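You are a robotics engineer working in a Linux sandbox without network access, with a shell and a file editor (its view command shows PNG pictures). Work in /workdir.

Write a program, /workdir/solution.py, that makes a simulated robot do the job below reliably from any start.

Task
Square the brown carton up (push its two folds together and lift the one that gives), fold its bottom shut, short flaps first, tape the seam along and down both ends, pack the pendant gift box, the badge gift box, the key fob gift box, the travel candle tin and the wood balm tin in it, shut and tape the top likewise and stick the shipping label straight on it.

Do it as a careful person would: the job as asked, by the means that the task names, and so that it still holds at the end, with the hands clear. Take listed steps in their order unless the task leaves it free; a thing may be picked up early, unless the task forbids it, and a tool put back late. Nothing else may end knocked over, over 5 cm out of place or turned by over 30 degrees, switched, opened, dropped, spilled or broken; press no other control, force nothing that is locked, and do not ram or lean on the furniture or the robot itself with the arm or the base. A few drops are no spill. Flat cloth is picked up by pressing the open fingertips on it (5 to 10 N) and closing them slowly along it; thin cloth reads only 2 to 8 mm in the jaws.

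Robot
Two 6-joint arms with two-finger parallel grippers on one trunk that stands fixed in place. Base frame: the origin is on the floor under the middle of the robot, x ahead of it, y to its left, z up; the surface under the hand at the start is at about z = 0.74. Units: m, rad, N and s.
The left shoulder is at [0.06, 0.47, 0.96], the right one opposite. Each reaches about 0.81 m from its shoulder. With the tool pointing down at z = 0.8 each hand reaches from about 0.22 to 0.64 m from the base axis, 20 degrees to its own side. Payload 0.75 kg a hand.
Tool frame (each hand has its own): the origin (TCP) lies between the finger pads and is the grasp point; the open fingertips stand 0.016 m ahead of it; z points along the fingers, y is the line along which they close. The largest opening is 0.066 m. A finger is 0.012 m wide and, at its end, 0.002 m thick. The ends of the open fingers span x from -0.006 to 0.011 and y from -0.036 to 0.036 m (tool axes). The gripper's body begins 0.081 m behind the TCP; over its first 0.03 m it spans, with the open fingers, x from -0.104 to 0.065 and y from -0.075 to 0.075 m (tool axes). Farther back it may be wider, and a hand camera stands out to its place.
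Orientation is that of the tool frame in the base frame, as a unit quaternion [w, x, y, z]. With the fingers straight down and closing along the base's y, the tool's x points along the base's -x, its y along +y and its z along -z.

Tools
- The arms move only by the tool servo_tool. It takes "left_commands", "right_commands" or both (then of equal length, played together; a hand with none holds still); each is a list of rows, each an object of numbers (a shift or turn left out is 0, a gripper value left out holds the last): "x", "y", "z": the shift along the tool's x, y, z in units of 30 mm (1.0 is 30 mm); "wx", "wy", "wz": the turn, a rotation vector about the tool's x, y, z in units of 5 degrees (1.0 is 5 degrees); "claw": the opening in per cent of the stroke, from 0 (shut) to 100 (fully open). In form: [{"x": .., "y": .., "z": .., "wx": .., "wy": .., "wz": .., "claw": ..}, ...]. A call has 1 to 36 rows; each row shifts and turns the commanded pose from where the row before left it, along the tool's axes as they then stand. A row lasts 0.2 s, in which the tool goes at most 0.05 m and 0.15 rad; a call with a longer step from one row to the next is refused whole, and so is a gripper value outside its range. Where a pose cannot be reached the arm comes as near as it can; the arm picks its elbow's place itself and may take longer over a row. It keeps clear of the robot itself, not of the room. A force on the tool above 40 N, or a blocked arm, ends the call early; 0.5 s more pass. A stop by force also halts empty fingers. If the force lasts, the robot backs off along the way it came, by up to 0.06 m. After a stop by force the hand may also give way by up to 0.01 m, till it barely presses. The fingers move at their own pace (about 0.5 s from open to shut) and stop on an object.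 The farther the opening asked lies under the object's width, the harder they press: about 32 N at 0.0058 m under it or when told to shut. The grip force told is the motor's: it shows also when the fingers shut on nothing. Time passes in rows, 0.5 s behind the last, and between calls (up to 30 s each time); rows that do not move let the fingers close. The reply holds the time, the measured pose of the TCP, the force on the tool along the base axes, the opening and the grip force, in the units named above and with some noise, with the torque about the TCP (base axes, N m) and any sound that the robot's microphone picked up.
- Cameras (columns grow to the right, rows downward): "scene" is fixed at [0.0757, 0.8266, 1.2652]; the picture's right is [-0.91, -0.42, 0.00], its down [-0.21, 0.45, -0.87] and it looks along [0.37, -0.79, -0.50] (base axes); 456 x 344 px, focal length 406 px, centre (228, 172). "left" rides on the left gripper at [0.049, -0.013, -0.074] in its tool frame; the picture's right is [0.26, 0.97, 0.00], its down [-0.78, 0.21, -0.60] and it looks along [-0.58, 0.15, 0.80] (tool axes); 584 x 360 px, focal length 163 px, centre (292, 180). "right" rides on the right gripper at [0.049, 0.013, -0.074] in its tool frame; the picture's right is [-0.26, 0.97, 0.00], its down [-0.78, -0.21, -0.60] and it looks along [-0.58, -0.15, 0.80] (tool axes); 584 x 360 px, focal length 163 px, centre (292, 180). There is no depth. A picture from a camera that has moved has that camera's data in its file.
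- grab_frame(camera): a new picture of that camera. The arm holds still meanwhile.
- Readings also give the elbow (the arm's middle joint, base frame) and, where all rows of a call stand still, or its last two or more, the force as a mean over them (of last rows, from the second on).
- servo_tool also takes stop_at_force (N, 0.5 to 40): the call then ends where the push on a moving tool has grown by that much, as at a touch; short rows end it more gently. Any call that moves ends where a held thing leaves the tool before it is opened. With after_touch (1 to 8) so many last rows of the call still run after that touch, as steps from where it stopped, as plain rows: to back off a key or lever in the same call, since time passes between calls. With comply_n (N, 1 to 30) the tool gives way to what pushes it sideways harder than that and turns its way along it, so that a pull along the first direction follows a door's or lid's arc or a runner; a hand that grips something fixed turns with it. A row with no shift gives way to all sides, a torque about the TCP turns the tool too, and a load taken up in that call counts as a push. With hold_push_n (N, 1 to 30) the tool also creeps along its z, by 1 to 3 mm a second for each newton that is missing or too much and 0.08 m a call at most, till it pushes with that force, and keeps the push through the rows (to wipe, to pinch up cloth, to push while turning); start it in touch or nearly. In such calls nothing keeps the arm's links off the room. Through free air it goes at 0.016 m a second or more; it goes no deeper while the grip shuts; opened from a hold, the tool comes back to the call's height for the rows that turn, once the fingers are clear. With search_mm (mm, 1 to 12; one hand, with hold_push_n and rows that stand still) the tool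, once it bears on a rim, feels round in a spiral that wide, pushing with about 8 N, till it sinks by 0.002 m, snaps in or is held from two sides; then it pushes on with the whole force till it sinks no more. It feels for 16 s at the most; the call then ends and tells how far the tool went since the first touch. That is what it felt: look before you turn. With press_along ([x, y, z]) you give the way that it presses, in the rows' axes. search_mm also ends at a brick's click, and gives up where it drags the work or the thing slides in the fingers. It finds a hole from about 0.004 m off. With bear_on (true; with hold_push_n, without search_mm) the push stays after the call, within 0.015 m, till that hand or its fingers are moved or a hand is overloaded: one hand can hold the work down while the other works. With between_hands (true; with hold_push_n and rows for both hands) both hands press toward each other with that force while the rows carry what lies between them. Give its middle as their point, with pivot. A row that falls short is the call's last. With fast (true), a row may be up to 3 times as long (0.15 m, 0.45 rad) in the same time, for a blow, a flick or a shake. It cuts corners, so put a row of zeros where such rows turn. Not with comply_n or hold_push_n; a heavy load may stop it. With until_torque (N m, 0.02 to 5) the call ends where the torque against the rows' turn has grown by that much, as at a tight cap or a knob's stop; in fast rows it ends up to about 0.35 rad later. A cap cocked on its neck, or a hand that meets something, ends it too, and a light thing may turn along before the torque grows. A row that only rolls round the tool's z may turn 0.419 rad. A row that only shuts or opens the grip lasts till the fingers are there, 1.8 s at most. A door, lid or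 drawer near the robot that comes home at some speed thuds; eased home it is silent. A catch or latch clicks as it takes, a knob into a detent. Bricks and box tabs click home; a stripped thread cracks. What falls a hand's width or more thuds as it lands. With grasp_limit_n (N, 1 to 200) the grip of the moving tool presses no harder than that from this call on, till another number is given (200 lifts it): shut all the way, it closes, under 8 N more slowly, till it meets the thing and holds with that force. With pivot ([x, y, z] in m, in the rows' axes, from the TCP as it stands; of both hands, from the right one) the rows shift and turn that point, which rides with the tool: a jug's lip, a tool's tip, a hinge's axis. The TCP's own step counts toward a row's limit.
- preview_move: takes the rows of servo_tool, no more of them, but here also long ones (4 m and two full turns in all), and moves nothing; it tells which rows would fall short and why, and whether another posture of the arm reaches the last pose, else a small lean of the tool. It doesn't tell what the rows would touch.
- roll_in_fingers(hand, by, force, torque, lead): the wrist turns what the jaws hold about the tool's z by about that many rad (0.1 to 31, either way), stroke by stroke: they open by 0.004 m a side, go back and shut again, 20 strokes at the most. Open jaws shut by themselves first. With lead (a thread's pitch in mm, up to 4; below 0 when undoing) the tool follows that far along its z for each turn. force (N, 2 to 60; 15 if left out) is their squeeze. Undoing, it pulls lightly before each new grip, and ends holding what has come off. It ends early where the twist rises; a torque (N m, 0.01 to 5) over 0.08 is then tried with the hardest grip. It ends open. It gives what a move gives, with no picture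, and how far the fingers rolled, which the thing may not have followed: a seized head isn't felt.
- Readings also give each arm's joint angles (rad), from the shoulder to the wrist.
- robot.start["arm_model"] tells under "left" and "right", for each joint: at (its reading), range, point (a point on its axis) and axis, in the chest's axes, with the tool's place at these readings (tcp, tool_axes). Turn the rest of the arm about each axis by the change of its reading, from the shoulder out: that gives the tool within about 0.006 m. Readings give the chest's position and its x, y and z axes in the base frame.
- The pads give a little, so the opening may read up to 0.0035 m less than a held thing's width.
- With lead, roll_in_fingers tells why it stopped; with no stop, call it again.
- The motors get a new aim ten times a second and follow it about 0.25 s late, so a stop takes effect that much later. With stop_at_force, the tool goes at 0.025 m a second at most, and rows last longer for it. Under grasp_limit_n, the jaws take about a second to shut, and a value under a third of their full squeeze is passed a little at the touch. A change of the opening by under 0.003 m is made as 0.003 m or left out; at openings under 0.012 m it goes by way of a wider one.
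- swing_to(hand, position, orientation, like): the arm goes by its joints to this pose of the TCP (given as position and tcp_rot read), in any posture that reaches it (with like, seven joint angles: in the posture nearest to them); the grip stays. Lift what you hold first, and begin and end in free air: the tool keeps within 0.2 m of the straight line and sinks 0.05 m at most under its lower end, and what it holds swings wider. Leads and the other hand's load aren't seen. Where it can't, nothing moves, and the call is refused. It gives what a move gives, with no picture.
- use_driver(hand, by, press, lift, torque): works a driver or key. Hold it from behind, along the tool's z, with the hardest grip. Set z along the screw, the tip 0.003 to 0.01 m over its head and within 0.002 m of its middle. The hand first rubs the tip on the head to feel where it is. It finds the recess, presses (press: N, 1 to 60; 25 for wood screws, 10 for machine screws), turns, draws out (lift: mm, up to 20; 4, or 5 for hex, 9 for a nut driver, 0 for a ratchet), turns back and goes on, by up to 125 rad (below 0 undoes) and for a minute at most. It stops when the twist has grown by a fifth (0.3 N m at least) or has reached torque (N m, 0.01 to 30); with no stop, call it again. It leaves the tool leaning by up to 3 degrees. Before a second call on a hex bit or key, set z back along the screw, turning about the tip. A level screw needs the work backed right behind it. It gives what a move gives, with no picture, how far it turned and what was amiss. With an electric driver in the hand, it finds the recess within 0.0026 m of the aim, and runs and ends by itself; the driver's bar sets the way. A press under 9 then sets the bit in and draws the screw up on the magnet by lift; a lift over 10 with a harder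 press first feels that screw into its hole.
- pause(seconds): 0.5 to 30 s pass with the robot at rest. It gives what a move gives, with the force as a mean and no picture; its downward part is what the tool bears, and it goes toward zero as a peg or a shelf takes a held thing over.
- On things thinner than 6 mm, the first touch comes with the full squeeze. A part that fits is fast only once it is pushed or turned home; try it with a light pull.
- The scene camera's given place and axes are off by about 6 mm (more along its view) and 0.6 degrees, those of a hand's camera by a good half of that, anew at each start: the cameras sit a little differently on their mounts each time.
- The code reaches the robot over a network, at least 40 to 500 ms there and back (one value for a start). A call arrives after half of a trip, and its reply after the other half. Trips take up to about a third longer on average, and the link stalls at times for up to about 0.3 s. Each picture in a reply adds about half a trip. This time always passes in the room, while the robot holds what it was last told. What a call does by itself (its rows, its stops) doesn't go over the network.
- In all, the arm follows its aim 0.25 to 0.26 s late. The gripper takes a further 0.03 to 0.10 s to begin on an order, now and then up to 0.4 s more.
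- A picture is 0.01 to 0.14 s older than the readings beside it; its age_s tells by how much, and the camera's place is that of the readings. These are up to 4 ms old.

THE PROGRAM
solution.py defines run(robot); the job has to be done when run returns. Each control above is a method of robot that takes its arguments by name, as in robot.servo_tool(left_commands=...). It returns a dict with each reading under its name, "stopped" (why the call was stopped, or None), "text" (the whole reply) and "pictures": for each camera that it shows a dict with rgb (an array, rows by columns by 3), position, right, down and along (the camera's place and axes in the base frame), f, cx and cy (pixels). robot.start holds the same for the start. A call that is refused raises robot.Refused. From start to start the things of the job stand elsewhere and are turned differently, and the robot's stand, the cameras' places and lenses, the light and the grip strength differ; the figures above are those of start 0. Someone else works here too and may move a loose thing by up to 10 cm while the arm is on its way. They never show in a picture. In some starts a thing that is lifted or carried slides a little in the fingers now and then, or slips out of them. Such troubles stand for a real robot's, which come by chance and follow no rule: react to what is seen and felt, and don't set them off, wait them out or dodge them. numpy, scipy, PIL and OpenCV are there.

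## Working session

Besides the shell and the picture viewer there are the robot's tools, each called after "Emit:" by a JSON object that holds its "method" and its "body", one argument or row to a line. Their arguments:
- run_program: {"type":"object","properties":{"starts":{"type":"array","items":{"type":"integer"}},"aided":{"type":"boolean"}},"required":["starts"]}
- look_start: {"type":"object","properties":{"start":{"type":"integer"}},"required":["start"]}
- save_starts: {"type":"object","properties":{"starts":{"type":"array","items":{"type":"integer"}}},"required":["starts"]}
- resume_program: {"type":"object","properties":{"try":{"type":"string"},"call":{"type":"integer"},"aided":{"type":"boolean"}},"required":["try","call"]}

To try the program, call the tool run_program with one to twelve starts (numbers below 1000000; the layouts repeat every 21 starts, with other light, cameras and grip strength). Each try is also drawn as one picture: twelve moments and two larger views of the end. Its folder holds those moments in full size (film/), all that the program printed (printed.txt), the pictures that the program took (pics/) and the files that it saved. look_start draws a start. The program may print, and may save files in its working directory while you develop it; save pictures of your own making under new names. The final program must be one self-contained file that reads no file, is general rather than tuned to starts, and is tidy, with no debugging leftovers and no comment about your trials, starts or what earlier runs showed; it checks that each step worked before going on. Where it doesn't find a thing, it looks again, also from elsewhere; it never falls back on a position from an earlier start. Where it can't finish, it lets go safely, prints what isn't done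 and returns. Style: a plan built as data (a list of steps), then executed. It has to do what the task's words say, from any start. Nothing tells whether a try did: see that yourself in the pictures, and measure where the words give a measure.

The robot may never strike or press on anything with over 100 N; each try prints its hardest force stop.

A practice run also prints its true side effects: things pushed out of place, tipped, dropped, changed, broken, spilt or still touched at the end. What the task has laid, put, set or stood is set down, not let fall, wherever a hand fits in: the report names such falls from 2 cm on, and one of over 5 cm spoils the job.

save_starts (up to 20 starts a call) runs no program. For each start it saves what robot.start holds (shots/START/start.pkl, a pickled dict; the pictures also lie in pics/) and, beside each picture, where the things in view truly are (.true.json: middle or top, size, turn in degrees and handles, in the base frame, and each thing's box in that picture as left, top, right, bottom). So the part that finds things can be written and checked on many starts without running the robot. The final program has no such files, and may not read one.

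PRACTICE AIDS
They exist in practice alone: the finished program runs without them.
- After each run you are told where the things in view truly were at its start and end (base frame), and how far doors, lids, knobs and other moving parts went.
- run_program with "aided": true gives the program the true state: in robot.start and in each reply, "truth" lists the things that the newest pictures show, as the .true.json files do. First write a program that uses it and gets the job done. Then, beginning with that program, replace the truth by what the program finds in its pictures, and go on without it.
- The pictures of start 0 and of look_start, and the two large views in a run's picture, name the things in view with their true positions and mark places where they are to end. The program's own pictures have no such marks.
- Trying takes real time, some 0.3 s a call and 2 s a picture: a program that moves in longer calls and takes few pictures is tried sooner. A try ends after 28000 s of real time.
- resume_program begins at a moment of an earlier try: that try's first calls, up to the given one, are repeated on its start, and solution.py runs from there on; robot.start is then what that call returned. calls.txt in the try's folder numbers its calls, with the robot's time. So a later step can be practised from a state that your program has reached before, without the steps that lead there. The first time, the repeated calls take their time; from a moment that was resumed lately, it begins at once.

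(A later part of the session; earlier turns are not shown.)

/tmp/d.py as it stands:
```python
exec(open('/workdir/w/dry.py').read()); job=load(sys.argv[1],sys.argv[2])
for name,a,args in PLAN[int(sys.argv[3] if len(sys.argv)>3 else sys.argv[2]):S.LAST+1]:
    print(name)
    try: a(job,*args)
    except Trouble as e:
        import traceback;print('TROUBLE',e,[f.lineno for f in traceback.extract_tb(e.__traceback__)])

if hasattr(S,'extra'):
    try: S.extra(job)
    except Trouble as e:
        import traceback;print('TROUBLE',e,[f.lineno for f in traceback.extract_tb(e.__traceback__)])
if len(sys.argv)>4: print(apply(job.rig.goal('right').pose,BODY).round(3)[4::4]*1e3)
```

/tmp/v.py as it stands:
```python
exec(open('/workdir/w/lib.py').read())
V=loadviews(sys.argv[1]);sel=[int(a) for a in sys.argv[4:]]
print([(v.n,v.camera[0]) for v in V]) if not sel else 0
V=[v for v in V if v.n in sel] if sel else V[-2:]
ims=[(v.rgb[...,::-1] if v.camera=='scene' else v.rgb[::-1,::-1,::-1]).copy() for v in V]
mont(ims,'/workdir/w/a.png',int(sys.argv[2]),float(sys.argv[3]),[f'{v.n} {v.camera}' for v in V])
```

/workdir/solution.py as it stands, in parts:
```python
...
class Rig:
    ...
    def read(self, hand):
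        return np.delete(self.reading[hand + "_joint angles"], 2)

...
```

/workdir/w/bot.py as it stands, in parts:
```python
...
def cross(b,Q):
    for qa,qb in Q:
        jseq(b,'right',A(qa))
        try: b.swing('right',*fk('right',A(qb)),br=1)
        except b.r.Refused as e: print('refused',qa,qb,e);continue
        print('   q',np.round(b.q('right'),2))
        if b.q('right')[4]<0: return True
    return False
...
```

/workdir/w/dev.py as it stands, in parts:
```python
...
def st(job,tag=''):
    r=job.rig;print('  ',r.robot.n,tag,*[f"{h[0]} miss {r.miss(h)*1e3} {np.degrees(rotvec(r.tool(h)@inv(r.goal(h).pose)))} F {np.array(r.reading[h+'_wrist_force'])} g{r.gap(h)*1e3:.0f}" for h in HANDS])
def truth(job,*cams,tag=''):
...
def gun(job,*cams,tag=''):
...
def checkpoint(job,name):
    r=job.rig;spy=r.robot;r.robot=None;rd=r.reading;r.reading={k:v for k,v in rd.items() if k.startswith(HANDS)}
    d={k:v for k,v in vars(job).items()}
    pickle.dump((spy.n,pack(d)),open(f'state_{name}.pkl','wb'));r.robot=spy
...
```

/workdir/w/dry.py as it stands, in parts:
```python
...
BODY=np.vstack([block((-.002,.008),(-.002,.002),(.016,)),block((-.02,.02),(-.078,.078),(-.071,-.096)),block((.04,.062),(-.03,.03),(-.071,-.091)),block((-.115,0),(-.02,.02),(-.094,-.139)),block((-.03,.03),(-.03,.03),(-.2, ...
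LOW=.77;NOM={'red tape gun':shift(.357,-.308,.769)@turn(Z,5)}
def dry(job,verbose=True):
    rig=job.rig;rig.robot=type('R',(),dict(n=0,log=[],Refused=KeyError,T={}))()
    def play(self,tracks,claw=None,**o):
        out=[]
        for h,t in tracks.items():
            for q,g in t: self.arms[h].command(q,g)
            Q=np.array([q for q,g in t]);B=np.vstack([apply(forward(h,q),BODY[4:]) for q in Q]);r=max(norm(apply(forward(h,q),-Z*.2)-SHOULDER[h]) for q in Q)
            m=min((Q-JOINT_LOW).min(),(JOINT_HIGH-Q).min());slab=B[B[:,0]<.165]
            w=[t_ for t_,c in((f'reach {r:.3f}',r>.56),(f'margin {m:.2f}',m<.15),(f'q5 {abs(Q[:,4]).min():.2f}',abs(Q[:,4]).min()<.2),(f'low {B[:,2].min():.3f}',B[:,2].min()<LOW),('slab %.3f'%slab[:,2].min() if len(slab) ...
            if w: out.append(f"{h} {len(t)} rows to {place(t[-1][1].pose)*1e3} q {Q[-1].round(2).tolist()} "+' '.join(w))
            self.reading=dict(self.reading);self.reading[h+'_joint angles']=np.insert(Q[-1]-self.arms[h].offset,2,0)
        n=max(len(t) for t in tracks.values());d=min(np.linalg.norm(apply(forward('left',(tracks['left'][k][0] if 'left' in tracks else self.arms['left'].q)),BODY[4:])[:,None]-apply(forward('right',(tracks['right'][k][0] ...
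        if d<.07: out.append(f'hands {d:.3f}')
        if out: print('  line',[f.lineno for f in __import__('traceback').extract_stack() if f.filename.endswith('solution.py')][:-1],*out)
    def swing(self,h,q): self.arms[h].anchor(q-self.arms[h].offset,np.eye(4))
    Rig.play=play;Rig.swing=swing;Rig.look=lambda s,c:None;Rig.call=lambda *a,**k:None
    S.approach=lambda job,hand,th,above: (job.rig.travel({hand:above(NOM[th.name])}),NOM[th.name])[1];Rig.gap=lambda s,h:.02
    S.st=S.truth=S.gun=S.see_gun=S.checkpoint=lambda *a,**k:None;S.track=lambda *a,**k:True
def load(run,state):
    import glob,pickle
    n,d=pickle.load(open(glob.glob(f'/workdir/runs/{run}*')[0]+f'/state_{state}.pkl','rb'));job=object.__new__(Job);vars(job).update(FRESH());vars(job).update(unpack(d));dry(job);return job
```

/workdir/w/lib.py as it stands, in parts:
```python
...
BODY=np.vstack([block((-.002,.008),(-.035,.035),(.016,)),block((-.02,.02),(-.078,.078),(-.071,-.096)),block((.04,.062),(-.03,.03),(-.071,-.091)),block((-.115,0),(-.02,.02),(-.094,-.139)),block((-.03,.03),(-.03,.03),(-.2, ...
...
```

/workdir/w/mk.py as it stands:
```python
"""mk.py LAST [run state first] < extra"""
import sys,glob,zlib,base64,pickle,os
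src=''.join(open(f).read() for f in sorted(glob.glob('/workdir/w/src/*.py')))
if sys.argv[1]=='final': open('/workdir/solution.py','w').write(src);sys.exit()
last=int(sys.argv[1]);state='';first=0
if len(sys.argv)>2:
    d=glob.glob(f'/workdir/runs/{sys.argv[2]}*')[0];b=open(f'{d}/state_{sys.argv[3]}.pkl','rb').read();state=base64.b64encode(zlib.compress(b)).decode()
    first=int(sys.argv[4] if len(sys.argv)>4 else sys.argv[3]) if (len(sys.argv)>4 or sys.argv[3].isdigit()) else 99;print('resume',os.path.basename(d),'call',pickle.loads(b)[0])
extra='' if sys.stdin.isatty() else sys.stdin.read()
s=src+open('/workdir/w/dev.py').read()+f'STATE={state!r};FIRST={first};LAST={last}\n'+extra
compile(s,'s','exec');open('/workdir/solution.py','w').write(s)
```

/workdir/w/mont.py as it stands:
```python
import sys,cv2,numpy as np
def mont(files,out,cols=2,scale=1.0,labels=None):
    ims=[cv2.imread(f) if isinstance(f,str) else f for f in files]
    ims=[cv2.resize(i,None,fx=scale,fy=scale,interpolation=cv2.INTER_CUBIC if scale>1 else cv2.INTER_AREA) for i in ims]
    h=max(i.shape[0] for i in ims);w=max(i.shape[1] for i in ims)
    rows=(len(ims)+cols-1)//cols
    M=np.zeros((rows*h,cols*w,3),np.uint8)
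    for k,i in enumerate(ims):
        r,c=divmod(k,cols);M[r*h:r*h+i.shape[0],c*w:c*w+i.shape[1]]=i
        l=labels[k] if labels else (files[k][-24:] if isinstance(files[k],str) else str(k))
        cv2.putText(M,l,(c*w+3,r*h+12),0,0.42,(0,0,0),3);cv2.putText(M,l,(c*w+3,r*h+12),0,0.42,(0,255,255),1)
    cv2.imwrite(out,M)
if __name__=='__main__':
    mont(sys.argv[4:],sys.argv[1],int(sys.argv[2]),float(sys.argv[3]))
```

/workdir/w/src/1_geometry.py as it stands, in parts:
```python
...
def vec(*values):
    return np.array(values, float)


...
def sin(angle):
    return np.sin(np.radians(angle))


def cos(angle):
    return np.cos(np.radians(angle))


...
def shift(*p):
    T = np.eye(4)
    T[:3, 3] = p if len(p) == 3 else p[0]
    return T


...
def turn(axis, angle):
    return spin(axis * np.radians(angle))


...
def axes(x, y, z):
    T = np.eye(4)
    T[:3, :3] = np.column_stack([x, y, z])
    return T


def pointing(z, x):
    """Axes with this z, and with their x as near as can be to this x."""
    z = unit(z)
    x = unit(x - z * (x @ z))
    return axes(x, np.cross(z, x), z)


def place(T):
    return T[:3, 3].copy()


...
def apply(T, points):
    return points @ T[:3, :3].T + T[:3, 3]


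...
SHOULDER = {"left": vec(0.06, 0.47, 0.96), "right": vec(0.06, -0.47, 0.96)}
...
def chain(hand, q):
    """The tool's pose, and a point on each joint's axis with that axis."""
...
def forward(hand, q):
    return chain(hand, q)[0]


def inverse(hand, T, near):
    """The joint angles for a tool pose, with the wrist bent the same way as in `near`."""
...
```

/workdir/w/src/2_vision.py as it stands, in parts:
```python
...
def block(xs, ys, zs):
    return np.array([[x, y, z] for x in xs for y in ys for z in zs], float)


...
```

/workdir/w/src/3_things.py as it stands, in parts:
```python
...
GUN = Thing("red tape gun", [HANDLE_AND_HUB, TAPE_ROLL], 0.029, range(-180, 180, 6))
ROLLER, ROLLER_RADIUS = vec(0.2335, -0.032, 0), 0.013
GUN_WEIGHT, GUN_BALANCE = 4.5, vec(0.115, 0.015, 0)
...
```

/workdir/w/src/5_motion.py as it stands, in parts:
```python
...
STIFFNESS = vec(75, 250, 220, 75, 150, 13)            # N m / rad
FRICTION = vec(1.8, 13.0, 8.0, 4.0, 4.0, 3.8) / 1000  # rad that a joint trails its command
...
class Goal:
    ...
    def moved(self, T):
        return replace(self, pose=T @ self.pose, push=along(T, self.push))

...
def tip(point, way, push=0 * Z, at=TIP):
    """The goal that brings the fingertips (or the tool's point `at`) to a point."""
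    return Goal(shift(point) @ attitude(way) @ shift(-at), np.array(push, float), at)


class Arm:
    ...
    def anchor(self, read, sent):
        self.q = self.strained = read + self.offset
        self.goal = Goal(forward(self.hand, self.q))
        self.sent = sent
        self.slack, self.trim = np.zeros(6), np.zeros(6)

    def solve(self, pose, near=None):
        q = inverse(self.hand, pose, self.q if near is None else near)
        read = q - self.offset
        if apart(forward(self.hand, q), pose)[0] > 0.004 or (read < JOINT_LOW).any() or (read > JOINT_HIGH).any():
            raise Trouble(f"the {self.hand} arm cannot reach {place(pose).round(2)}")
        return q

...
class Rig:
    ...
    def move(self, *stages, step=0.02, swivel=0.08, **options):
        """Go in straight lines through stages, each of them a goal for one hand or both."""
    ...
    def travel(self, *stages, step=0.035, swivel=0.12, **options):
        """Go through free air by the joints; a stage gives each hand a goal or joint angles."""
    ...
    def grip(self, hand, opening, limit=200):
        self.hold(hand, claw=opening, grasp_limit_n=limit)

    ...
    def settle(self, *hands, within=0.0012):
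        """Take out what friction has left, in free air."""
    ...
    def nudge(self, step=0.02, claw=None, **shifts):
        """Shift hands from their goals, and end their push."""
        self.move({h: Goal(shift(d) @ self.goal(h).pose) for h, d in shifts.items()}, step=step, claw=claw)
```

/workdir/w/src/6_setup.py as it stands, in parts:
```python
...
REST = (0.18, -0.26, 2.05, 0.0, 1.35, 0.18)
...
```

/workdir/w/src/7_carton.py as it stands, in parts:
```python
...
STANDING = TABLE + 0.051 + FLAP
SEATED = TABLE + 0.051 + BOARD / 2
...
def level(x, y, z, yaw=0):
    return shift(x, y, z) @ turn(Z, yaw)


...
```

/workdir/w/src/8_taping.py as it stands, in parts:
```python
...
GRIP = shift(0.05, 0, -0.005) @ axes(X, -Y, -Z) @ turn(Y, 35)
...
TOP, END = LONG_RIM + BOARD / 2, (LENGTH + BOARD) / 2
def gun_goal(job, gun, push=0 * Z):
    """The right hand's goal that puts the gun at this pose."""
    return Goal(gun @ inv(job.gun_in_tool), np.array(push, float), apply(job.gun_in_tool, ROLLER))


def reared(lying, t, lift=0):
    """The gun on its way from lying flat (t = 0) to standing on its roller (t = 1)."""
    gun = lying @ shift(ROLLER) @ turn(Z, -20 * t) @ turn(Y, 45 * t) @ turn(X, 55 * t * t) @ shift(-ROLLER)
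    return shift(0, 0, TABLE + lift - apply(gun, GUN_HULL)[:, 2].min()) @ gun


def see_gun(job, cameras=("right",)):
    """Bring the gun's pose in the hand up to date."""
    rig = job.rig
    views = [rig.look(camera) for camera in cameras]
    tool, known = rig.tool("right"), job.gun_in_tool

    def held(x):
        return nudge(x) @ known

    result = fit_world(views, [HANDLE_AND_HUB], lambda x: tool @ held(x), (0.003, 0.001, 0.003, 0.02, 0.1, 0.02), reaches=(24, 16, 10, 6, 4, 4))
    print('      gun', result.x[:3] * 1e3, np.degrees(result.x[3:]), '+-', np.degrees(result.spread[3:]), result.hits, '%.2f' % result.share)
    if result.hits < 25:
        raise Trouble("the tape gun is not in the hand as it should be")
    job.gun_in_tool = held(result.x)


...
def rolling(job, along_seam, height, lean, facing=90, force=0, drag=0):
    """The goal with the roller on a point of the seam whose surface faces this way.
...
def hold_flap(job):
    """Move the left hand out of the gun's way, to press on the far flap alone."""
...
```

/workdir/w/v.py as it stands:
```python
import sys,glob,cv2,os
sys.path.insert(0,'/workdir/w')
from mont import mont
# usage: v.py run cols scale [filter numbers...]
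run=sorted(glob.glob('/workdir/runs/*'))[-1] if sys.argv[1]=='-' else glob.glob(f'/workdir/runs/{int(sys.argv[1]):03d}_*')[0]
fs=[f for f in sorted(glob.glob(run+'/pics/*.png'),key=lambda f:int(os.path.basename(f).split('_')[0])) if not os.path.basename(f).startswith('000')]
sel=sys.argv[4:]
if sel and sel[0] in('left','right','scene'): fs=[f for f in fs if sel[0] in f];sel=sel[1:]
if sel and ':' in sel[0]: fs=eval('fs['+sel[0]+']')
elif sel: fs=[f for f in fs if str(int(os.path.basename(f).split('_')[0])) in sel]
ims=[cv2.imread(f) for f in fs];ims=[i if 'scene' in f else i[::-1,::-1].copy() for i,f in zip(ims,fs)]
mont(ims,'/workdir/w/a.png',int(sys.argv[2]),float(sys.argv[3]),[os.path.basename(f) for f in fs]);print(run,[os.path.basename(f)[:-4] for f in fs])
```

View /workdir/w/a.png

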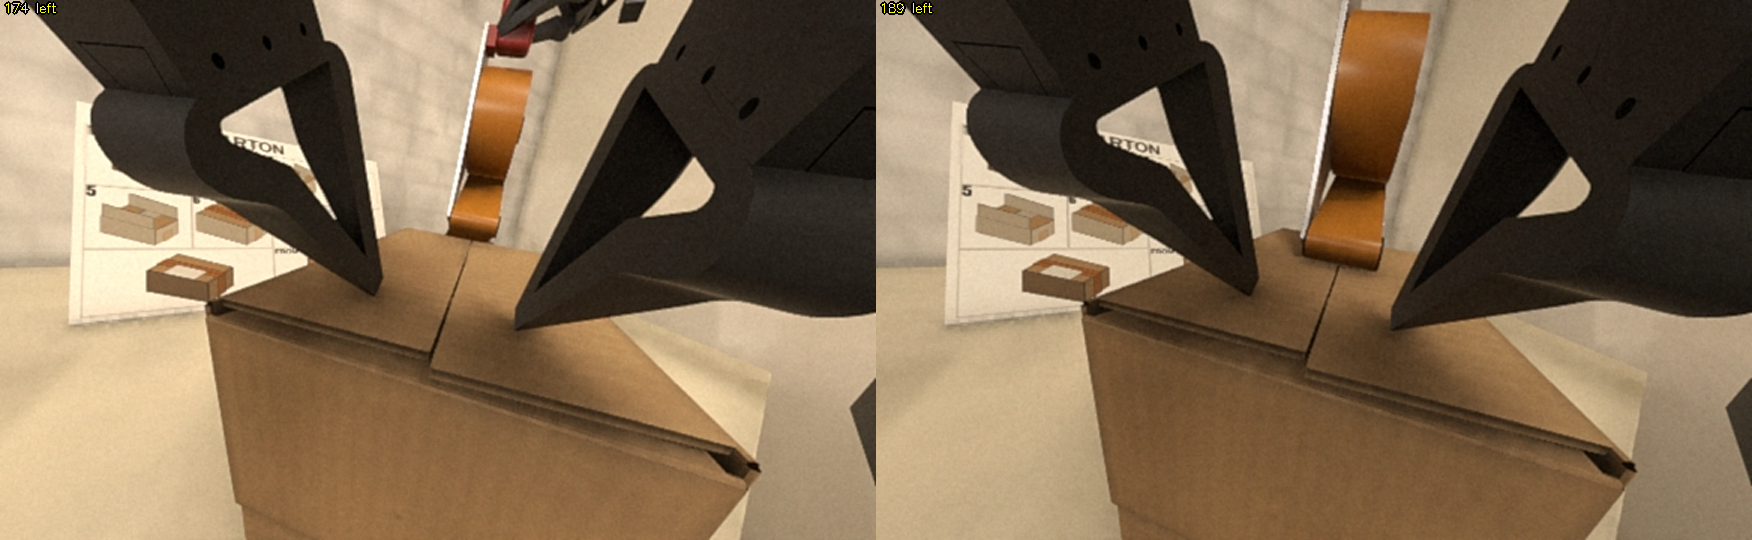

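```bash
cd /workdir; cat >> w/src/8_taping.py <<'E'


def put_gun_back(job):
    rig, arm, lying = job.rig, job.rig.arms["right"], job.places[GUN.name]
    rig.move({"right": gun_goal(job, reared(lying, 1, 0.06))}, step=0.025)
    see_gun(job)
    rig.move({"right": gun_goal(job, reared(lying, 1, 0.002))}, step=0.012)
    arm.weight = GUN_WEIGHT / 2
    rig.move(*[{"right": gun_goal(job, reared(lying, t, 0.002 * t))} for t in np.linspace(0.9, 0, 10)], swivel=0.05)
    arm.weight = 0
    rig.grip("right", 70)
    rig.nudge(right=vec(-0.01, 0, 0.09))
E
cat > /tmp/e.py <<'E'
def extra(job):
    rig=job.rig
    def go(*a,step=.008,say=True):
        rig.move(rolling(job,*a),step=step,swivel=.06)
        if say: gun(job,'right')
    go(-.102,TOP,0,90,6,say=False)
    for s in(-.07,-.035,0): go(s,TOP,0,90,6,2)
    go(0,TOP,0,90,3,0,say=False)
    hold_flap(job);truth(job,'scene');st(job)
    for s,t in((.035,3),(.07,6),(.104,10)): go(s,TOP,t,90,6,2)
    go(.104,TOP+.007,10,say=False)
    rig.move(*[rolling(job,END+.008*sin(a),TOP+.008*cos(a),10+a*55/90,90+a) for a in (0,30,60,90)],swivel=.06);see_gun(job);gun(job);truth(job,'scene')
    checkpoint(job,'last')
    for d,t in((.011,65),(.029,65),(.047,65)):
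        go(END+.009,TOP-d,t,180,say=False);rig.settle('right');gun(job,'right')
        for f in range(0,9):
            rig.sounds.clear();go(END+.002,TOP-d,t,180,f,say=False)
            if rig.sounds: break
        print('     f',f);gun(job,'right')
        go(END+.009,TOP-d,t,180,say=False)
    for t in(50,42,36,30):
        rig.sounds.clear();go(END+.002,TOP-.058,t,180,2)
        if any('snap' in s for s in rig.sounds): break
    go(END+.03,TOP-.05,t,180,say=False);go(END+.03,TOP+.04,t,180,step=.02)
    rig.move(rolling(job,0,TOP+.05,10),rolling(job,-.17,TOP+.04,0),step=.025)
    put_gun_back(job);gun(job,'right')
    rig.nudge(left=Z*.001);rig.nudge(left=Z*.1)
    deck=job.carton.deck()
    rig.travel({'left':REST,'right':REST},claw=100)
    rig.travel({'right':tip(vec(0,-.17,.13),pointing(vec(.5,.3,-1),-X)).moved(deck),'left':tip(vec(0,.17,.13),pointing(vec(0,-.3,-1),-X)).moved(deck)})
    truth(job,'left','right','scene');checkpoint(job,'taped')
E
python3 w/mk.py 5 069 top </tmp/e.py; sed -i 's/job.rig.travel({hand:above(NOM\[th.name\])}),NOM\[th.name\])\[1\]/job.rig.travel({hand:above(NOM[th.name])}),job.places.update({th.name:NOM[th.name]}),NOM[th.name])[2]/' w/dry.py;  python3 /tmp/d.py 069 top 99 2>&1 | grep -v "^     f" | cut -c1-200 | tail -30
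```

```text
resume 069_start14 call 174
  line [1286, 1273] right 1 rows to [ 219.8  126.9 1013.9] q [1.62, 0.88, 0.8, -1.31, 1.44, 0.45] reach 0.578
  line [1286, 1273] right 1 rows to [ 219.8  126.9 1013.9] q [1.62, 0.88, 0.8, -1.31, 1.44, 0.45] reach 0.578
  line [1286, 1273] right 1 rows to [ 219.8  126.9 1013.9] q [1.62, 0.88, 0.8, -1.31, 1.44, 0.45] reach 0.578
  line [1289, 1273] right 1 rows to [ 214.9  131.9 1013.9] q [1.63, 0.92, 0.75, -1.3, 1.46, 0.42] reach 0.583
  line [1284, 1273] right 3 rows to [214.9 131.9 995.9] q [1.63, 0.93, 0.78, -1.31, 1.44, 0.47] reach 0.582
  line [1286, 1273] right 1 rows to [219.8 126.9 995.9] q [1.62, 0.9, 0.84, -1.31, 1.43, 0.5] reach 0.575
  line [1286, 1273] right 1 rows to [219.8 126.9 995.9] q [1.62, 0.9, 0.84, -1.31, 1.43, 0.5] reach 0.575
  line [1286, 1273] right 1 rows to [219.8 126.9 995.9] q [1.62, 0.9, 0.84, -1.31, 1.43, 0.5] reach 0.575
  line [1286, 1273] right 1 rows to [219.8 126.9 995.9] q [1.62, 0.9, 0.84, -1.31, 1.43, 0.5] reach 0.575
  line [1286, 1273] right 1 rows to [219.8 126.9 995.9] q [1.62, 0.9, 0.84, -1.31, 1.43, 0.5] reach 0.575
  line [1286, 1273] right 1 rows to [219.8 126.9 995.9] q [1.62, 0.9, 0.84, -1.31, 1.43, 0.5] reach 0.575
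  line [1286, 1273] right 1 rows to [219.8 126.9 995.9] q [1.62, 0.9, 0.84, -1.31, 1.43, 0.5] reach 0.575
  line [1286, 1273] right 1 rows to [219.8 126.9 995.9] q [1.62, 0.9, 0.84, -1.31, 1.43, 0.5] reach 0.575
  line [1286, 1273] right 1 rows to [219.8 126.9 995.9] q [1.62, 0.9, 0.84, -1.31, 1.43, 0.5] reach 0.575
  line [1289, 1273] right 1 rows to [214.9 131.9 995.9] q [1.63, 0.93, 0.78, -1.31, 1.44, 0.47] reach 0.580
  line [1284, 1273] right 3 rows to [214.9 131.9 977.9] q [1.63, 0.94, 0.81, -1.31, 1.43, 0.51] reach 0.579
  line [1286, 1273] right 1 rows to [219.8 126.9 977.9] q [1.62, 0.92, 0.86, -1.32, 1.42, 0.54] reach 0.573
  line [1286, 1273] right 1 rows to [219.8 126.9 977.9] q [1.62, 0.92, 0.86, -1.32, 1.42, 0.54] reach 0.573
  line [1286, 1273] right 1 rows to [219.8 126.9 977.9] q [1.62, 0.92, 0.86, -1.32, 1.42, 0.54] reach 0.573
  line [1286, 1273] right 1 rows to [219.8 126.9 977.9] q [1.62, 0.92, 0.86, -1.32, 1.42, 0.54] reach 0.573
  line [1286, 1273] right 1 rows to [219.8 126.9 977.9] q [1.62, 0.92, 0.86, -1.32, 1.42, 0.54] reach 0.573
  line [1286, 1273] right 1 rows to [219.8 126.9 977.9] q [1.62, 0.92, 0.86, -1.32, 1.42, 0.54] reach 0.573
  line [1286, 1273] right 1 rows to [219.8 126.9 977.9] q [1.62, 0.92, 0.86, -1.32, 1.42, 0.54] reach 0.573
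  line [1286, 1273] right 1 rows to [219.8 126.9 977.9] q [1.62, 0.92, 0.86, -1.32, 1.42, 0.54] reach 0.573
  line [1286, 1273] right 1 rows to [219.8 126.9 977.9] q [1.62, 0.92, 0.86, -1.32, 1.42, 0.54] reach 0.573
  line [1289, 1273] right 1 rows to [214.9 131.9 977.9] q [1.63, 0.94, 0.81, -1.31, 1.43, 0.51] reach 0.578
  line [1291, 1273] right 6 rows to [ 243.   103.9 1002.6] q [1.56, 0.7, 1.1, -1.19, 1.26, 0.7] reach 0.573
  line [1293, 1273] right 5 rows to [ 262.7   84.4 1132.8] q [1.47, 0.49, 0.93, -0.88, 1.25, 0.52] reach 0.566
  line [1295, 1149] right 34 rows to [ 410.3 -300.6  762.4] q [0.61, 0.45, 2.39, -2.31, 0.44, -0.35] low 0.763
  line [1295, 1151, 740] right 1 rows to [ 410.3 -300.6  762.4] q [0.61, 0.45, 2.39, -2.31, 0.44, -0.35] low 0.763
```

```bash
cd /workdir; python3 - <<'E'
p='w/dry.py';s=open(p).read()
s=s.replace("r>.56","r>.585").replace("B[:,0].max()>.66","B[:,0].max()>.66 and abs(B[B[:,0]>.66][:,1]).min()<.22")
s=s.replace("        if out: print('  line',[f.lineno for f in __import__('traceback').extract_stack() if f.filename.endswith('solution.py')][:-1],*out)",
"        L=[f.lineno for f in __import__('traceback').extract_stack() if f.filename.endswith('solution.py')][:-1]\n        if out and L not in SEEN: SEEN.append(L);print('  line',L,*out)")
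s=s.replace("LOW=.77;","SEEN=[];LOW=.76;")
open(p,'w').write(s)
E
python3 /tmp/d.py 069 top 99 2>&1 | grep -v "^     f" | cut -c1-200 | tail -30
```

```text
  line [1276, 1273] hands 0.054
  line [1277, 1273] hands 0.054
  line [1278, 1137, 759] hands 0.053
  line [1278, 1138, 759] hands 0.053
  line [1278, 1139] hands 0.063
```

Emit:
{"method": "resume_program", "body": {
  "try": "069_start14",
  "call": 174,
  "aided": true
}}

```text
start 14: the program ran to its end; ended at 402 s after 66 calls; force stops 1, the hardest at 40 N; side effects: order carton back bottom is still touched; order gun is still touched; picture: runs/070_start14/film.png
truly, at the start (base frame, m): brown carton middle [0.425, 0.105, 0.742], turned -90.0 degrees; pendant gift box middle [0.31, 0.295, 0.753], turned -86.0 degrees; brown carton inside top [0.38, 0.105, 0.818], turned -90.0 degrees; badge gift box middle [0.315, 0.39, 0.756], turned -96.0 degrees; key fob gift box middle [0.395, 0.3, 0.751], turned -93.0 degrees; travel candle tin middle [0.405, 0.4, 0.759], turned -90.0 degrees; wood balm tin middle [0.435, -0.39, 0.752], turned -90.0 degrees; shipping label middle [0.54, 0.34, 0.815], turned -90.0 degrees; brown carton back bottom flap middle [0.336, -0.045, 0.751], turned to 0.0 degrees (shut 90.0, open 0.0); brown carton right bottom flap middle [0.34, -0.08, 0.744], turned to -0.0 degrees (shut 90.0, open 0.0); brown carton front bottom flap middle [0.336, 0.105, 0.742], turned to 0.0 degrees (shut 90.0, open 0.0); brown carton back wall middle [0.425, -0.045, 0.751], turned to 178.0 degrees (shut 90.0, open 0.0); brown carton left bottom flap middle [0.34, 0.14, 0.748], turned to 0.0 degrees (shut 90.0, open 0.0); brown carton left wall middle [0.425, 0.14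, 0.748], turned to 2.0 degrees (shut 90.0, open 0.0); brown carton back top flap middle [0.514, -0.045, 0.751], turned to 0.0 degrees (shut 90.0, open 0.0); label feeder middle [0.566, 0.34, 0.777], turned -90.0 degrees
truly, at the end (base frame, m): brown carton middle [0.357, -0.129, 0.866], turned -45.0 degrees; pendant gift box middle [0.31, 0.295, 0.753], turned -86.0 degrees; brown carton inside top [0.411, -0.075, 0.911], turned -45.0 degrees; badge gift box middle [0.315, 0.39, 0.756], turned -96.0 degrees; key fob gift box middle [0.395, 0.3, 0.751], turned -93.0 degrees; travel candle tin middle [0.405, 0.4, 0.759], turned -90.0 degrees; wood balm tin middle [0.435, -0.39, 0.752], turned -90.0 degrees; shipping label middle [0.54, 0.34, 0.815], turned -90.0 degrees; brown carton back bottom flap middle [0.443, -0.052, 0.917], turned to 90.4 degrees (shut 90.0, open 0.0); brown carton back wall middle [0.47, -0.025, 0.866], turned to 92.6 degrees (shut 90.0, open 0.0); red tape gun middle [0.262, 0.079, 0.925], turned -51.0 degrees; brown carton left bottom flap middle [0.36, -0.026, 0.909], turned to 95.7 degrees (shut 90.0, open 0.0); brown carton front bottom flap middle [0.384, -0.102, 0.917], turned to 90.3 degrees (shut 90.0, open 0.0); brown carton left wall middle [0.334, 0.002, 0.866], turned to 87.4 degrees (shut 90.0, open 0.0); brown carton right bottom flap middle [0.467, -0.128, 0.91], turned to 95.3 degrees (shut 90.0, open 0.0); brown carton right wall middle [0.493, -0.156, 0.866], turned to 87.4 degrees (shut 90.0, open 0.0)
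truly, parts that move: brown carton back bottom flap turns from 90 (shut) to 0 (open) degrees: 0 at the start, 0 to 90.5 on the way, 90.4 at the end; brown carton right bottom flap turns from 90 (shut) to 0 (open) degrees: -0 at the start, -0 to 95.4 on the way, 95.3 at the end; brown carton front bottom flap turns from 90 (shut) to 0 (open) degrees: 0 at the start, 0 to 90.5 on the way, 90.3 at the end; brown carton back wall turns from 90 (shut) to 0 (open) degrees: 178 at the start, 92.6 to 178 on the way, 92.6 at the end; brown carton left bottom flap turns from 90 (shut) to 0 (open) degrees: 0 at the start, 0 to 95.7 on the way, 95.7 at the end; brown carton left wall turns from 90 (shut) to 0 (open) degrees: 2 at the start, 2 to 87.4 on the way, 87.4 at the end; brown carton back top flap turns from 90 (shut) to 0 (open) degrees: 0 at the start, 0 to 0 on the way, 0 at the end; brown carton left top flap turns from 90 (shut) to 0 (open) degrees: 0 at the start, 0 to 0 on the way, 0 at the end
    # 175 heard: rip
    # 176 heard: rip
   G 177  at 4,-58,13 e-t 0,-0,0 t-2 l0 y2 miss 1,10,1 F 7,-3,4 g21.8
    # 178 heard: rip
   G 179  at 3,-23,13 e-t 0,0,-0 t-2 l0 y2 miss -0,10,0 F 8,-2,4 g21.8
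    # 180 heard: rip
   G 181  at 2,12,13 e-t -1,-1,-1 t-2 l0 y2 miss -1,9,-1 F 6,-0,3 g21.8
   >> 187  c [412.8 -76.9 866.1] yaw 44.3 est-true [ 1.9  2.  -0.1] 0.9 sq 87.5 wall 87.4 lb 96 fb 90 bb 90
   187  l miss [ 0.5  1.6 -1.8] [ 0.1 -0.2 -0.2] F [ 3.1 -2.9 24.1] g0 r miss [ 1.2 -0.8  3.7] [-0.1 -0.5  0.4] F [-0.2  0.5 -5.8] g22
    # 188 heard: rip
   G 189  at 0,47,13 e-t 1,0,-1 t1 l0 y-1 miss -0,11,-1 F -6,-2,-1 g21.8
    # 190 heard: rip
   G 191  at -1,81,13 e-t 1,-0,-0 t4 l0 y-1 miss -1,8,0 F -6,-3,-0 g21.8
    # 192 heard: rip
   G 193  at -10,122,3 e-t 2,-0,-1 t7 l2 y-1 miss -9,15,-11 F -8,-3,-8 g21.8
      gun [ 0.3 -1.5 -0.8] [-0.7  0.5  1. ] +- [0.6 0.8 0.3] 92 0.74
   G 196  at -3,132,3 e-t -2,5,-2 t63 l0 y1 miss -2,0,3 F -9,-11,-5 g21.8
   >> 197  c [413.5 -77.  866. ] yaw 44.4 est-true [1.5 2.5 0. ] 0.8 sq 87.5 wall 87.4 lb 96 fb 90 bb 90 rb 95
   G 202  at 2,131,-9 e-t -3,5,-2 t65 l0 y-1 miss -0,0,0 F -2,-3,-7 g21.8
    # 209 heard: rip
     f 6
   G 210  at -1,125,-20 e-t -0,-2,9 t61 l0 y1 miss -1,-6,-1 F 3,8,-6 g22.6
   G 214  at -3,138,-39 e-t 2,-3,10 t61 l0 y2 miss -1,-1,0 F -3,-3,-1 g22.6
    # 221 heard: rip
     f 6
   G 222  at 0,125,-43 e-t -1,-3,11 t61 l0 y1 miss -1,-7,-4 F 3,8,-5 g22.7
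   G 227  at 1,142,-59 e-t -1,-5,11 t60 l-1 y1 miss 0,0,-1 F -8,-9,-3 g22.8
     f 8
   G 237  at -1,127,-69 e-t 1,-10,19 t58 l-1 y4 miss 0,-13,-3 F 3,9,-4 g23.8
    # 239 STOP stopped in row 5 (right hand): the force on the tool passed its limit at 40 N (the readings are from after the stop); the commanded pose is now the measured one
FAILED at call 239 Blocked stopped in row 5 (right hand): the force on the tool passed its limit at 40 N (the readings are from after the stop); the commanded pose is now the measured one ['extra:1291', 'go:1273', 'move:706', 'play:1196', 'play:694']
   >> 240  c [413.5 -77.  866. ] yaw 44.4 est-true [1.5 2.5 0. ] 0.8 sq 87.5 wall 87.4 lb 96 fb 90 bb 90 rb 95
```

```bash
cd /workdir; python3 /tmp/v.py 070 3 1.2 197 237 240; python3 - <<'E'
import pickle,numpy as np
np.set_printoptions(suppress=True,precision=3,linewidth=200)
for d in pickle.load(open('/workdir/runs/070_start14/log.pkl','rb'))[-4:]: print(d['n'],d['q'],(d['got']-d['q'])*1e3,d['F'])
E
tail -5 runs/070_start14/calls.txt | cut -c1-300
```

```text
234 [ 1.625  0.921  0.87  -1.334  1.414  0.534] [-12.435  11.073   3.829  -2.722   3.183  -7.387] [-3.9, 8.0, -6.2]
235 [ 1.625  0.921  0.87  -1.334  1.414  0.534] [-15.435  11.073   3.829  -2.722   3.183  -7.387] [-4.0, 13.8, -5.2]
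236 [ 1.625  0.921  0.87  -1.334  1.414  0.534] [-17.435  11.073   3.829  -5.722   8.183  -7.387] [-4.1, 8.7, -4.2]
238 [ 1.633  0.948  0.816 -1.329  1.428  0.51 ] [-0.622 -1.659 -1.281  1.046  0.201 -1.606] [0.2, -14.0, -3.2]
236 397.4 s servo_tool
237 397.8 s grab_frame
238 399.4 s servo_tool
239 401.2 s servo_tool
240 401.6 s grab_frame
```

View /workdir/w/a.png

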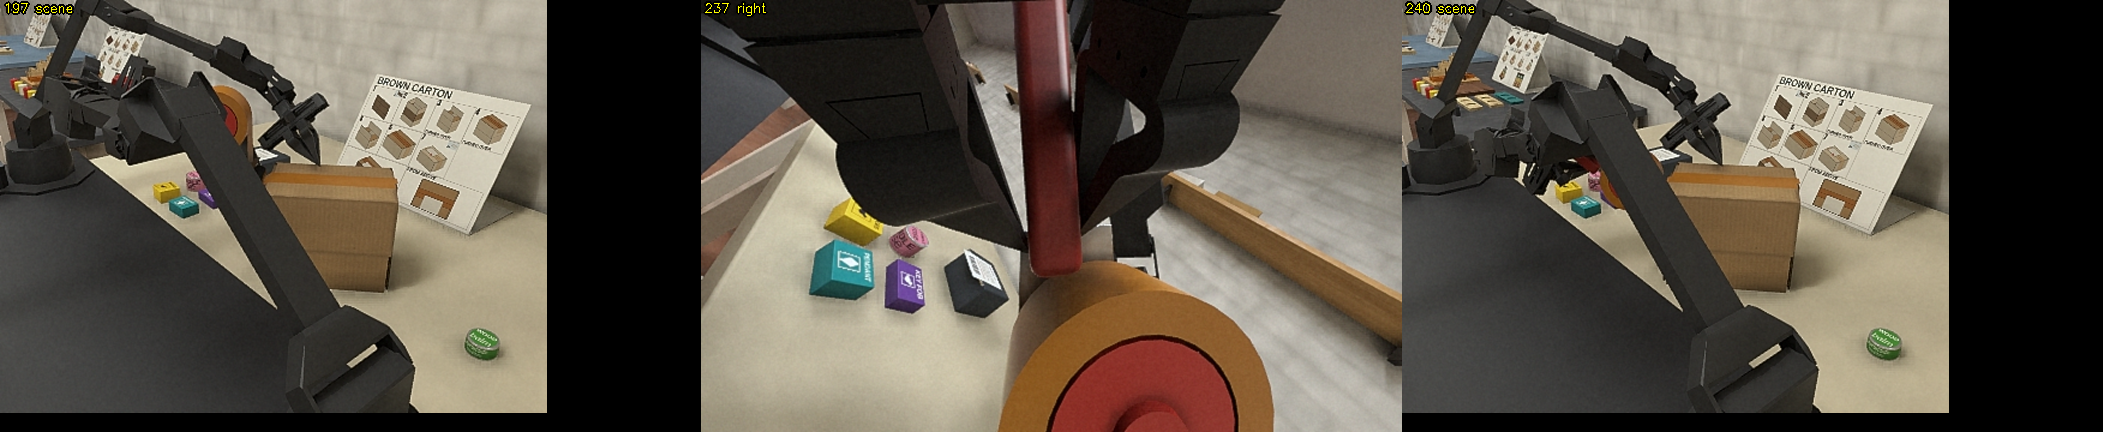

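```bash
cd /workdir; cat > /tmp/a.py <<'E'
exec(open('/workdir/w/lib.py').read())
import itertools
SG=np.array(list(itertools.product((1,-1),repeat=6)))
def phantom(h,q):
    T,p,l=chain(h,q);J=np.c_[np.cross(l,place(T)-p),l]
    return norm(np.linalg.solve(J,(SG*FRICTION*STIFFNESS).T)[:3],axis=0).max()
for q in([1.633,.948,.816,-1.329,1.428,.51],[1.56,.7,1.1,-1.19,1.26,.7],[0,.82,1.14,1.32,1.28,-.77],REST,[.6,.45,2.39,-2.31,.44,-.35]): print(phantom('right',np.array(q)))
git=inv(GRIP)
def rol(deck,s,h,lean,facing):
    n=vec(0,-cos(facing),sin(facing));return deck@shift(vec(0,s,h)+n*.013)@turn(X,-lean)@axes(-Z,-Y,-X)@shift(-ROLLER)@GRIP
B2=np.vstack([BODY,block((-.045,.045),(-.045,.045),(-.2,))])
for c in((.42,-.07,45),(.42,-.07,49),(.42,-.08,45),(.44,-.08,45),(.44,-.09,42),(.45,-.07,48),(.43,-.1,40),(.45,-.12,38)):
  for z,t in((STANDING,70),(SEATED,55),(SEATED,60),(SEATED,65)):
    deck=level(c[0],c[1],z,c[2]);o=[]
    for a in((-END-.009,TOP-.047,-58,0),(-END-.009,TOP-.01,-64,0),(0,TOP,0,90),(.1,TOP,10,90),(END+.009,TOP,t,180),(END+.009,TOP-.045,t,180)):
        T=rol(deck,*a);q=inverse('right',T,vec(*REST));B=apply(T,BODY);b=B[B[:,0]<.165]
        o.append('%.3f/%2.0f'%(norm(apply(T,-Z*.2)-SHOULDER['right']),phantom('right',q)))
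    print(c,t,*o,'slab',b[:,2].min().round(3) if len(b) else '', 'far',apply(rol(deck,-END-.009,TOP-.047,-58,0),BODY)[:,0].max().round(2))
E
python3 /tmp/a.py
```

```text
38.18197042472428
27.401260079044967
26.137203244852696
16.748544639005356
18.501278626662817
(0.42, -0.07, 45) 70 0.535/25 0.544/27 0.465/20 0.489/21 0.581/41 0.576/37 slab 0.902 far 0.73
(0.42, -0.07, 45) 55 0.534/25 0.542/26 0.427/18 0.452/20 0.548/28 0.543/27 slab 0.882 far 0.73
(0.42, -0.07, 45) 60 0.534/25 0.542/26 0.427/18 0.452/20 0.557/30 0.554/29 slab 0.865 far 0.73
(0.42, -0.07, 45) 65 0.534/25 0.542/26 0.427/18 0.452/20 0.566/33 0.565/32 slab 0.847 far 0.73
(0.42, -0.07, 49) 70 0.562/32 0.572/35 0.467/20 0.479/21 0.554/29 0.549/28 slab 0.902 far 0.75
(0.42, -0.07, 49) 55 0.561/31 0.570/34 0.429/19 0.442/19 0.523/24 0.518/23 slab 0.882 far 0.75
(0.42, -0.07, 49) 60 0.561/31 0.570/34 0.429/19 0.442/19 0.531/25 0.528/24 slab 0.865 far 0.75
(0.42, -0.07, 49) 65 0.561/31 0.570/34 0.429/19 0.442/19 0.539/26 0.538/26 slab 0.847 far 0.75
(0.42, -0.08, 45) 70 0.535/25 0.544/27 0.459/20 0.481/21 0.571/35 0.566/32 slab 0.902 far 0.73
(0.42, -0.08, 45) 55 0.534/25 0.542/26 0.421/18 0.444/19 0.538/26 0.533/25 slab 0.882 far 0.73
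(0.42, -0.08, 45) 60 0.534/25 0.542/26 0.421/18 0.444/19 0.547/28 0.544/27 slab 0.865 far 0.73
(0.42, -0.08, 45) 65 0.534/25 0.542/26 0.421/18 0.444/19 0.556/29 0.555/29 slab 0.847 far 0.73
(0.44, -0.08, 45) 70 0.555/29 0.564/32 0.471/20 0.488/21 0.570/34 0.565/32 slab 0.902 far 0.75
(0.44, -0.08, 45) 55 0.554/29 0.562/31 0.434/19 0.452/20 0.539/26 0.534/25 slab 0.882 far 0.75
(0.44, -0.08, 45) 60 0.554/29 0.562/31 0.434/19 0.452/20 0.547/27 0.544/27 slab 0.865 far 0.75
(0.44, -0.08, 45) 65 0.554/29 0.562/31 0.434/19 0.452/20 0.555/29 0.554/29 slab 0.847 far 0.75
(0.44, -0.09, 42) 70 0.534/25 0.544/27 0.464/20 0.488/21 0.580/40 0.575/37 slab 0.902 far 0.73
(0.44, -0.09, 42) 55 0.534/25 0.542/26 0.426/18 0.452/19 0.548/28 0.543/27 slab 0.89 far 0.73
(0.44, -0.09, 42) 60 0.534/25 0.542/26 0.426/18 0.452/19 0.557/30 0.554/29 slab 0.872 far 0.73
(0.44, -0.09, 42) 65 0.534/25 0.542/26 0.426/18 0.452/19 0.565/32 0.564/32 slab 0.847 far 0.73
(0.45, -0.07, 48) 70 0.585/45 0.595/61 0.485/21 0.493/22 0.559/30 0.554/29 slab 0.902 far 0.77
(0.45, -0.07, 48) 55 0.585/44 0.593/57 0.448/20 0.456/20 0.529/25 0.524/24 slab 0.882 far 0.77
(0.45, -0.07, 48) 60 0.585/44 0.593/57 0.448/20 0.456/20 0.537/26 0.534/25 slab 0.865 far 0.77
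(0.45, -0.07, 48) 65 0.585/44 0.593/57 0.448/20 0.456/20 0.545/27 0.543/27 slab 0.847 far 0.77
(0.43, -0.1, 40) 70 0.511/22 0.521/23 0.452/19 0.482/21 0.584/43 0.579/39 slab 0.902 far 0.71
(0.43, -0.1, 40) 55 0.510/22 0.519/23 0.413/18 0.445/19 0.550/28 0.545/27 slab 0.89 far 0.71
(0.43, -0.1, 40) 60 0.510/22 0.519/23 0.413/18 0.445/19 0.559/31 0.556/30 slab 0.865 far 0.71
(0.43, -0.1, 40) 65 0.510/22 0.519/23 0.413/18 0.445/19 0.569/34 0.567/33 slab 0.847 far 0.71
(0.45, -0.12, 38) 70 0.519/23 0.529/24 0.453/19 0.480/21 0.577/38 0.572/35 slab 0.907 far 0.72
(0.45, -0.12, 38) 55 0.518/23 0.527/24 0.414/18 0.443/19 0.544/27 0.539/26 slab 0.959 far 0.72
(0.45, -0.12, 38) 60 0.518/23 0.527/24 0.414/18 0.443/19 0.553/29 0.550/28 slab 0.939 far 0.72
(0.45, -0.12, 38) 65 0.518/23 0.527/24 0.414/18 0.443/19 0.562/31 0.560/31 slab 0.853 far 0.72
```

```bash
cd /workdir; cat > /tmp/e.py <<'E'
def extra(job):
    rig=job.rig;rig.reading=rig.robot.start;print(rig.reading['text'][:600])
    rig.arms['right'].anchor(rig.read('right'),forward('right',rig.read('right')));st(job)
    see_gun(job);gun(job)
    def go(*a,step=.008,say=True):
        rig.move(rolling(job,*a),step=step,swivel=.05)
        if say: gun(job,'right')
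    go(END+.015,TOP-.05,55,180);st(job);go(END+.015,TOP-.05,50,180);see_gun(job);see_gun(job);gun(job)
    for t in(46,42,38,34,30):
        rig.sounds.clear();go(END+.004,TOP-.055,t,180,0)
        if any('snap' in s for s in rig.sounds): break
    go(END+.03,TOP-.05,t,180,say=False);go(END+.03,TOP+.04,t,180,step=.02)
    rig.nudge(left=Z*.001);rig.nudge(left=Z*.05+Y*.1);rig.travel({'left':REST},claw=100)
    rig.move(rolling(job,0,TOP+.05,10),rolling(job,-.17,TOP+.04,0),step=.025)
    put_gun_back(job);gun(job,'right')
    deck=job.carton.deck()
    rig.travel({'right':REST},claw=100)
    rig.travel({'right':tip(vec(0,-.17,.09),pointing(vec(.5,.5,-1),-Z)).moved(deck),'left':tip(vec(0,.17,.09),pointing(vec(0,-.5,-1),-Z)).moved(deck)})
    truth(job,'left','right','scene');checkpoint(job,'taped')
E
python3 - <<'E'
p='/workdir/w/src/8_taping.py';s=open(p).read()
s=s.replace("(0.003, 0.001, 0.003, 0.02, 0.1, 0.02), reaches=(24, 16, 10, 6, 4, 4))","(0.003, 0.002, 0.003, 0.02, 0.08, 0.08), reaches=(40, 30, 20, 12, 6, 4, 4))")
open(p,'w').write(s)
E
python3 w/mk.py 5 070 last </tmp/e.py; sed "s/rig.reading=rig.robot.start;print.*//" -i /tmp/e.py.bak 2>/dev/null; sed "s/;rig.reading=rig.robot.start;print.*//" /tmp/e.py > /tmp/e2.py; python3 w/mk.py 5 070 last </tmp/e2.py;  python3 /tmp/d.py 070 last 99 2>&1 | cut -c1-200 | tail -30; python3 w/mk.py 5 070 last </tmp/e.py
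```

```text
resume 070_start14 call 197
resume 070_start14 call 197
resume 070_start14 call 197
```

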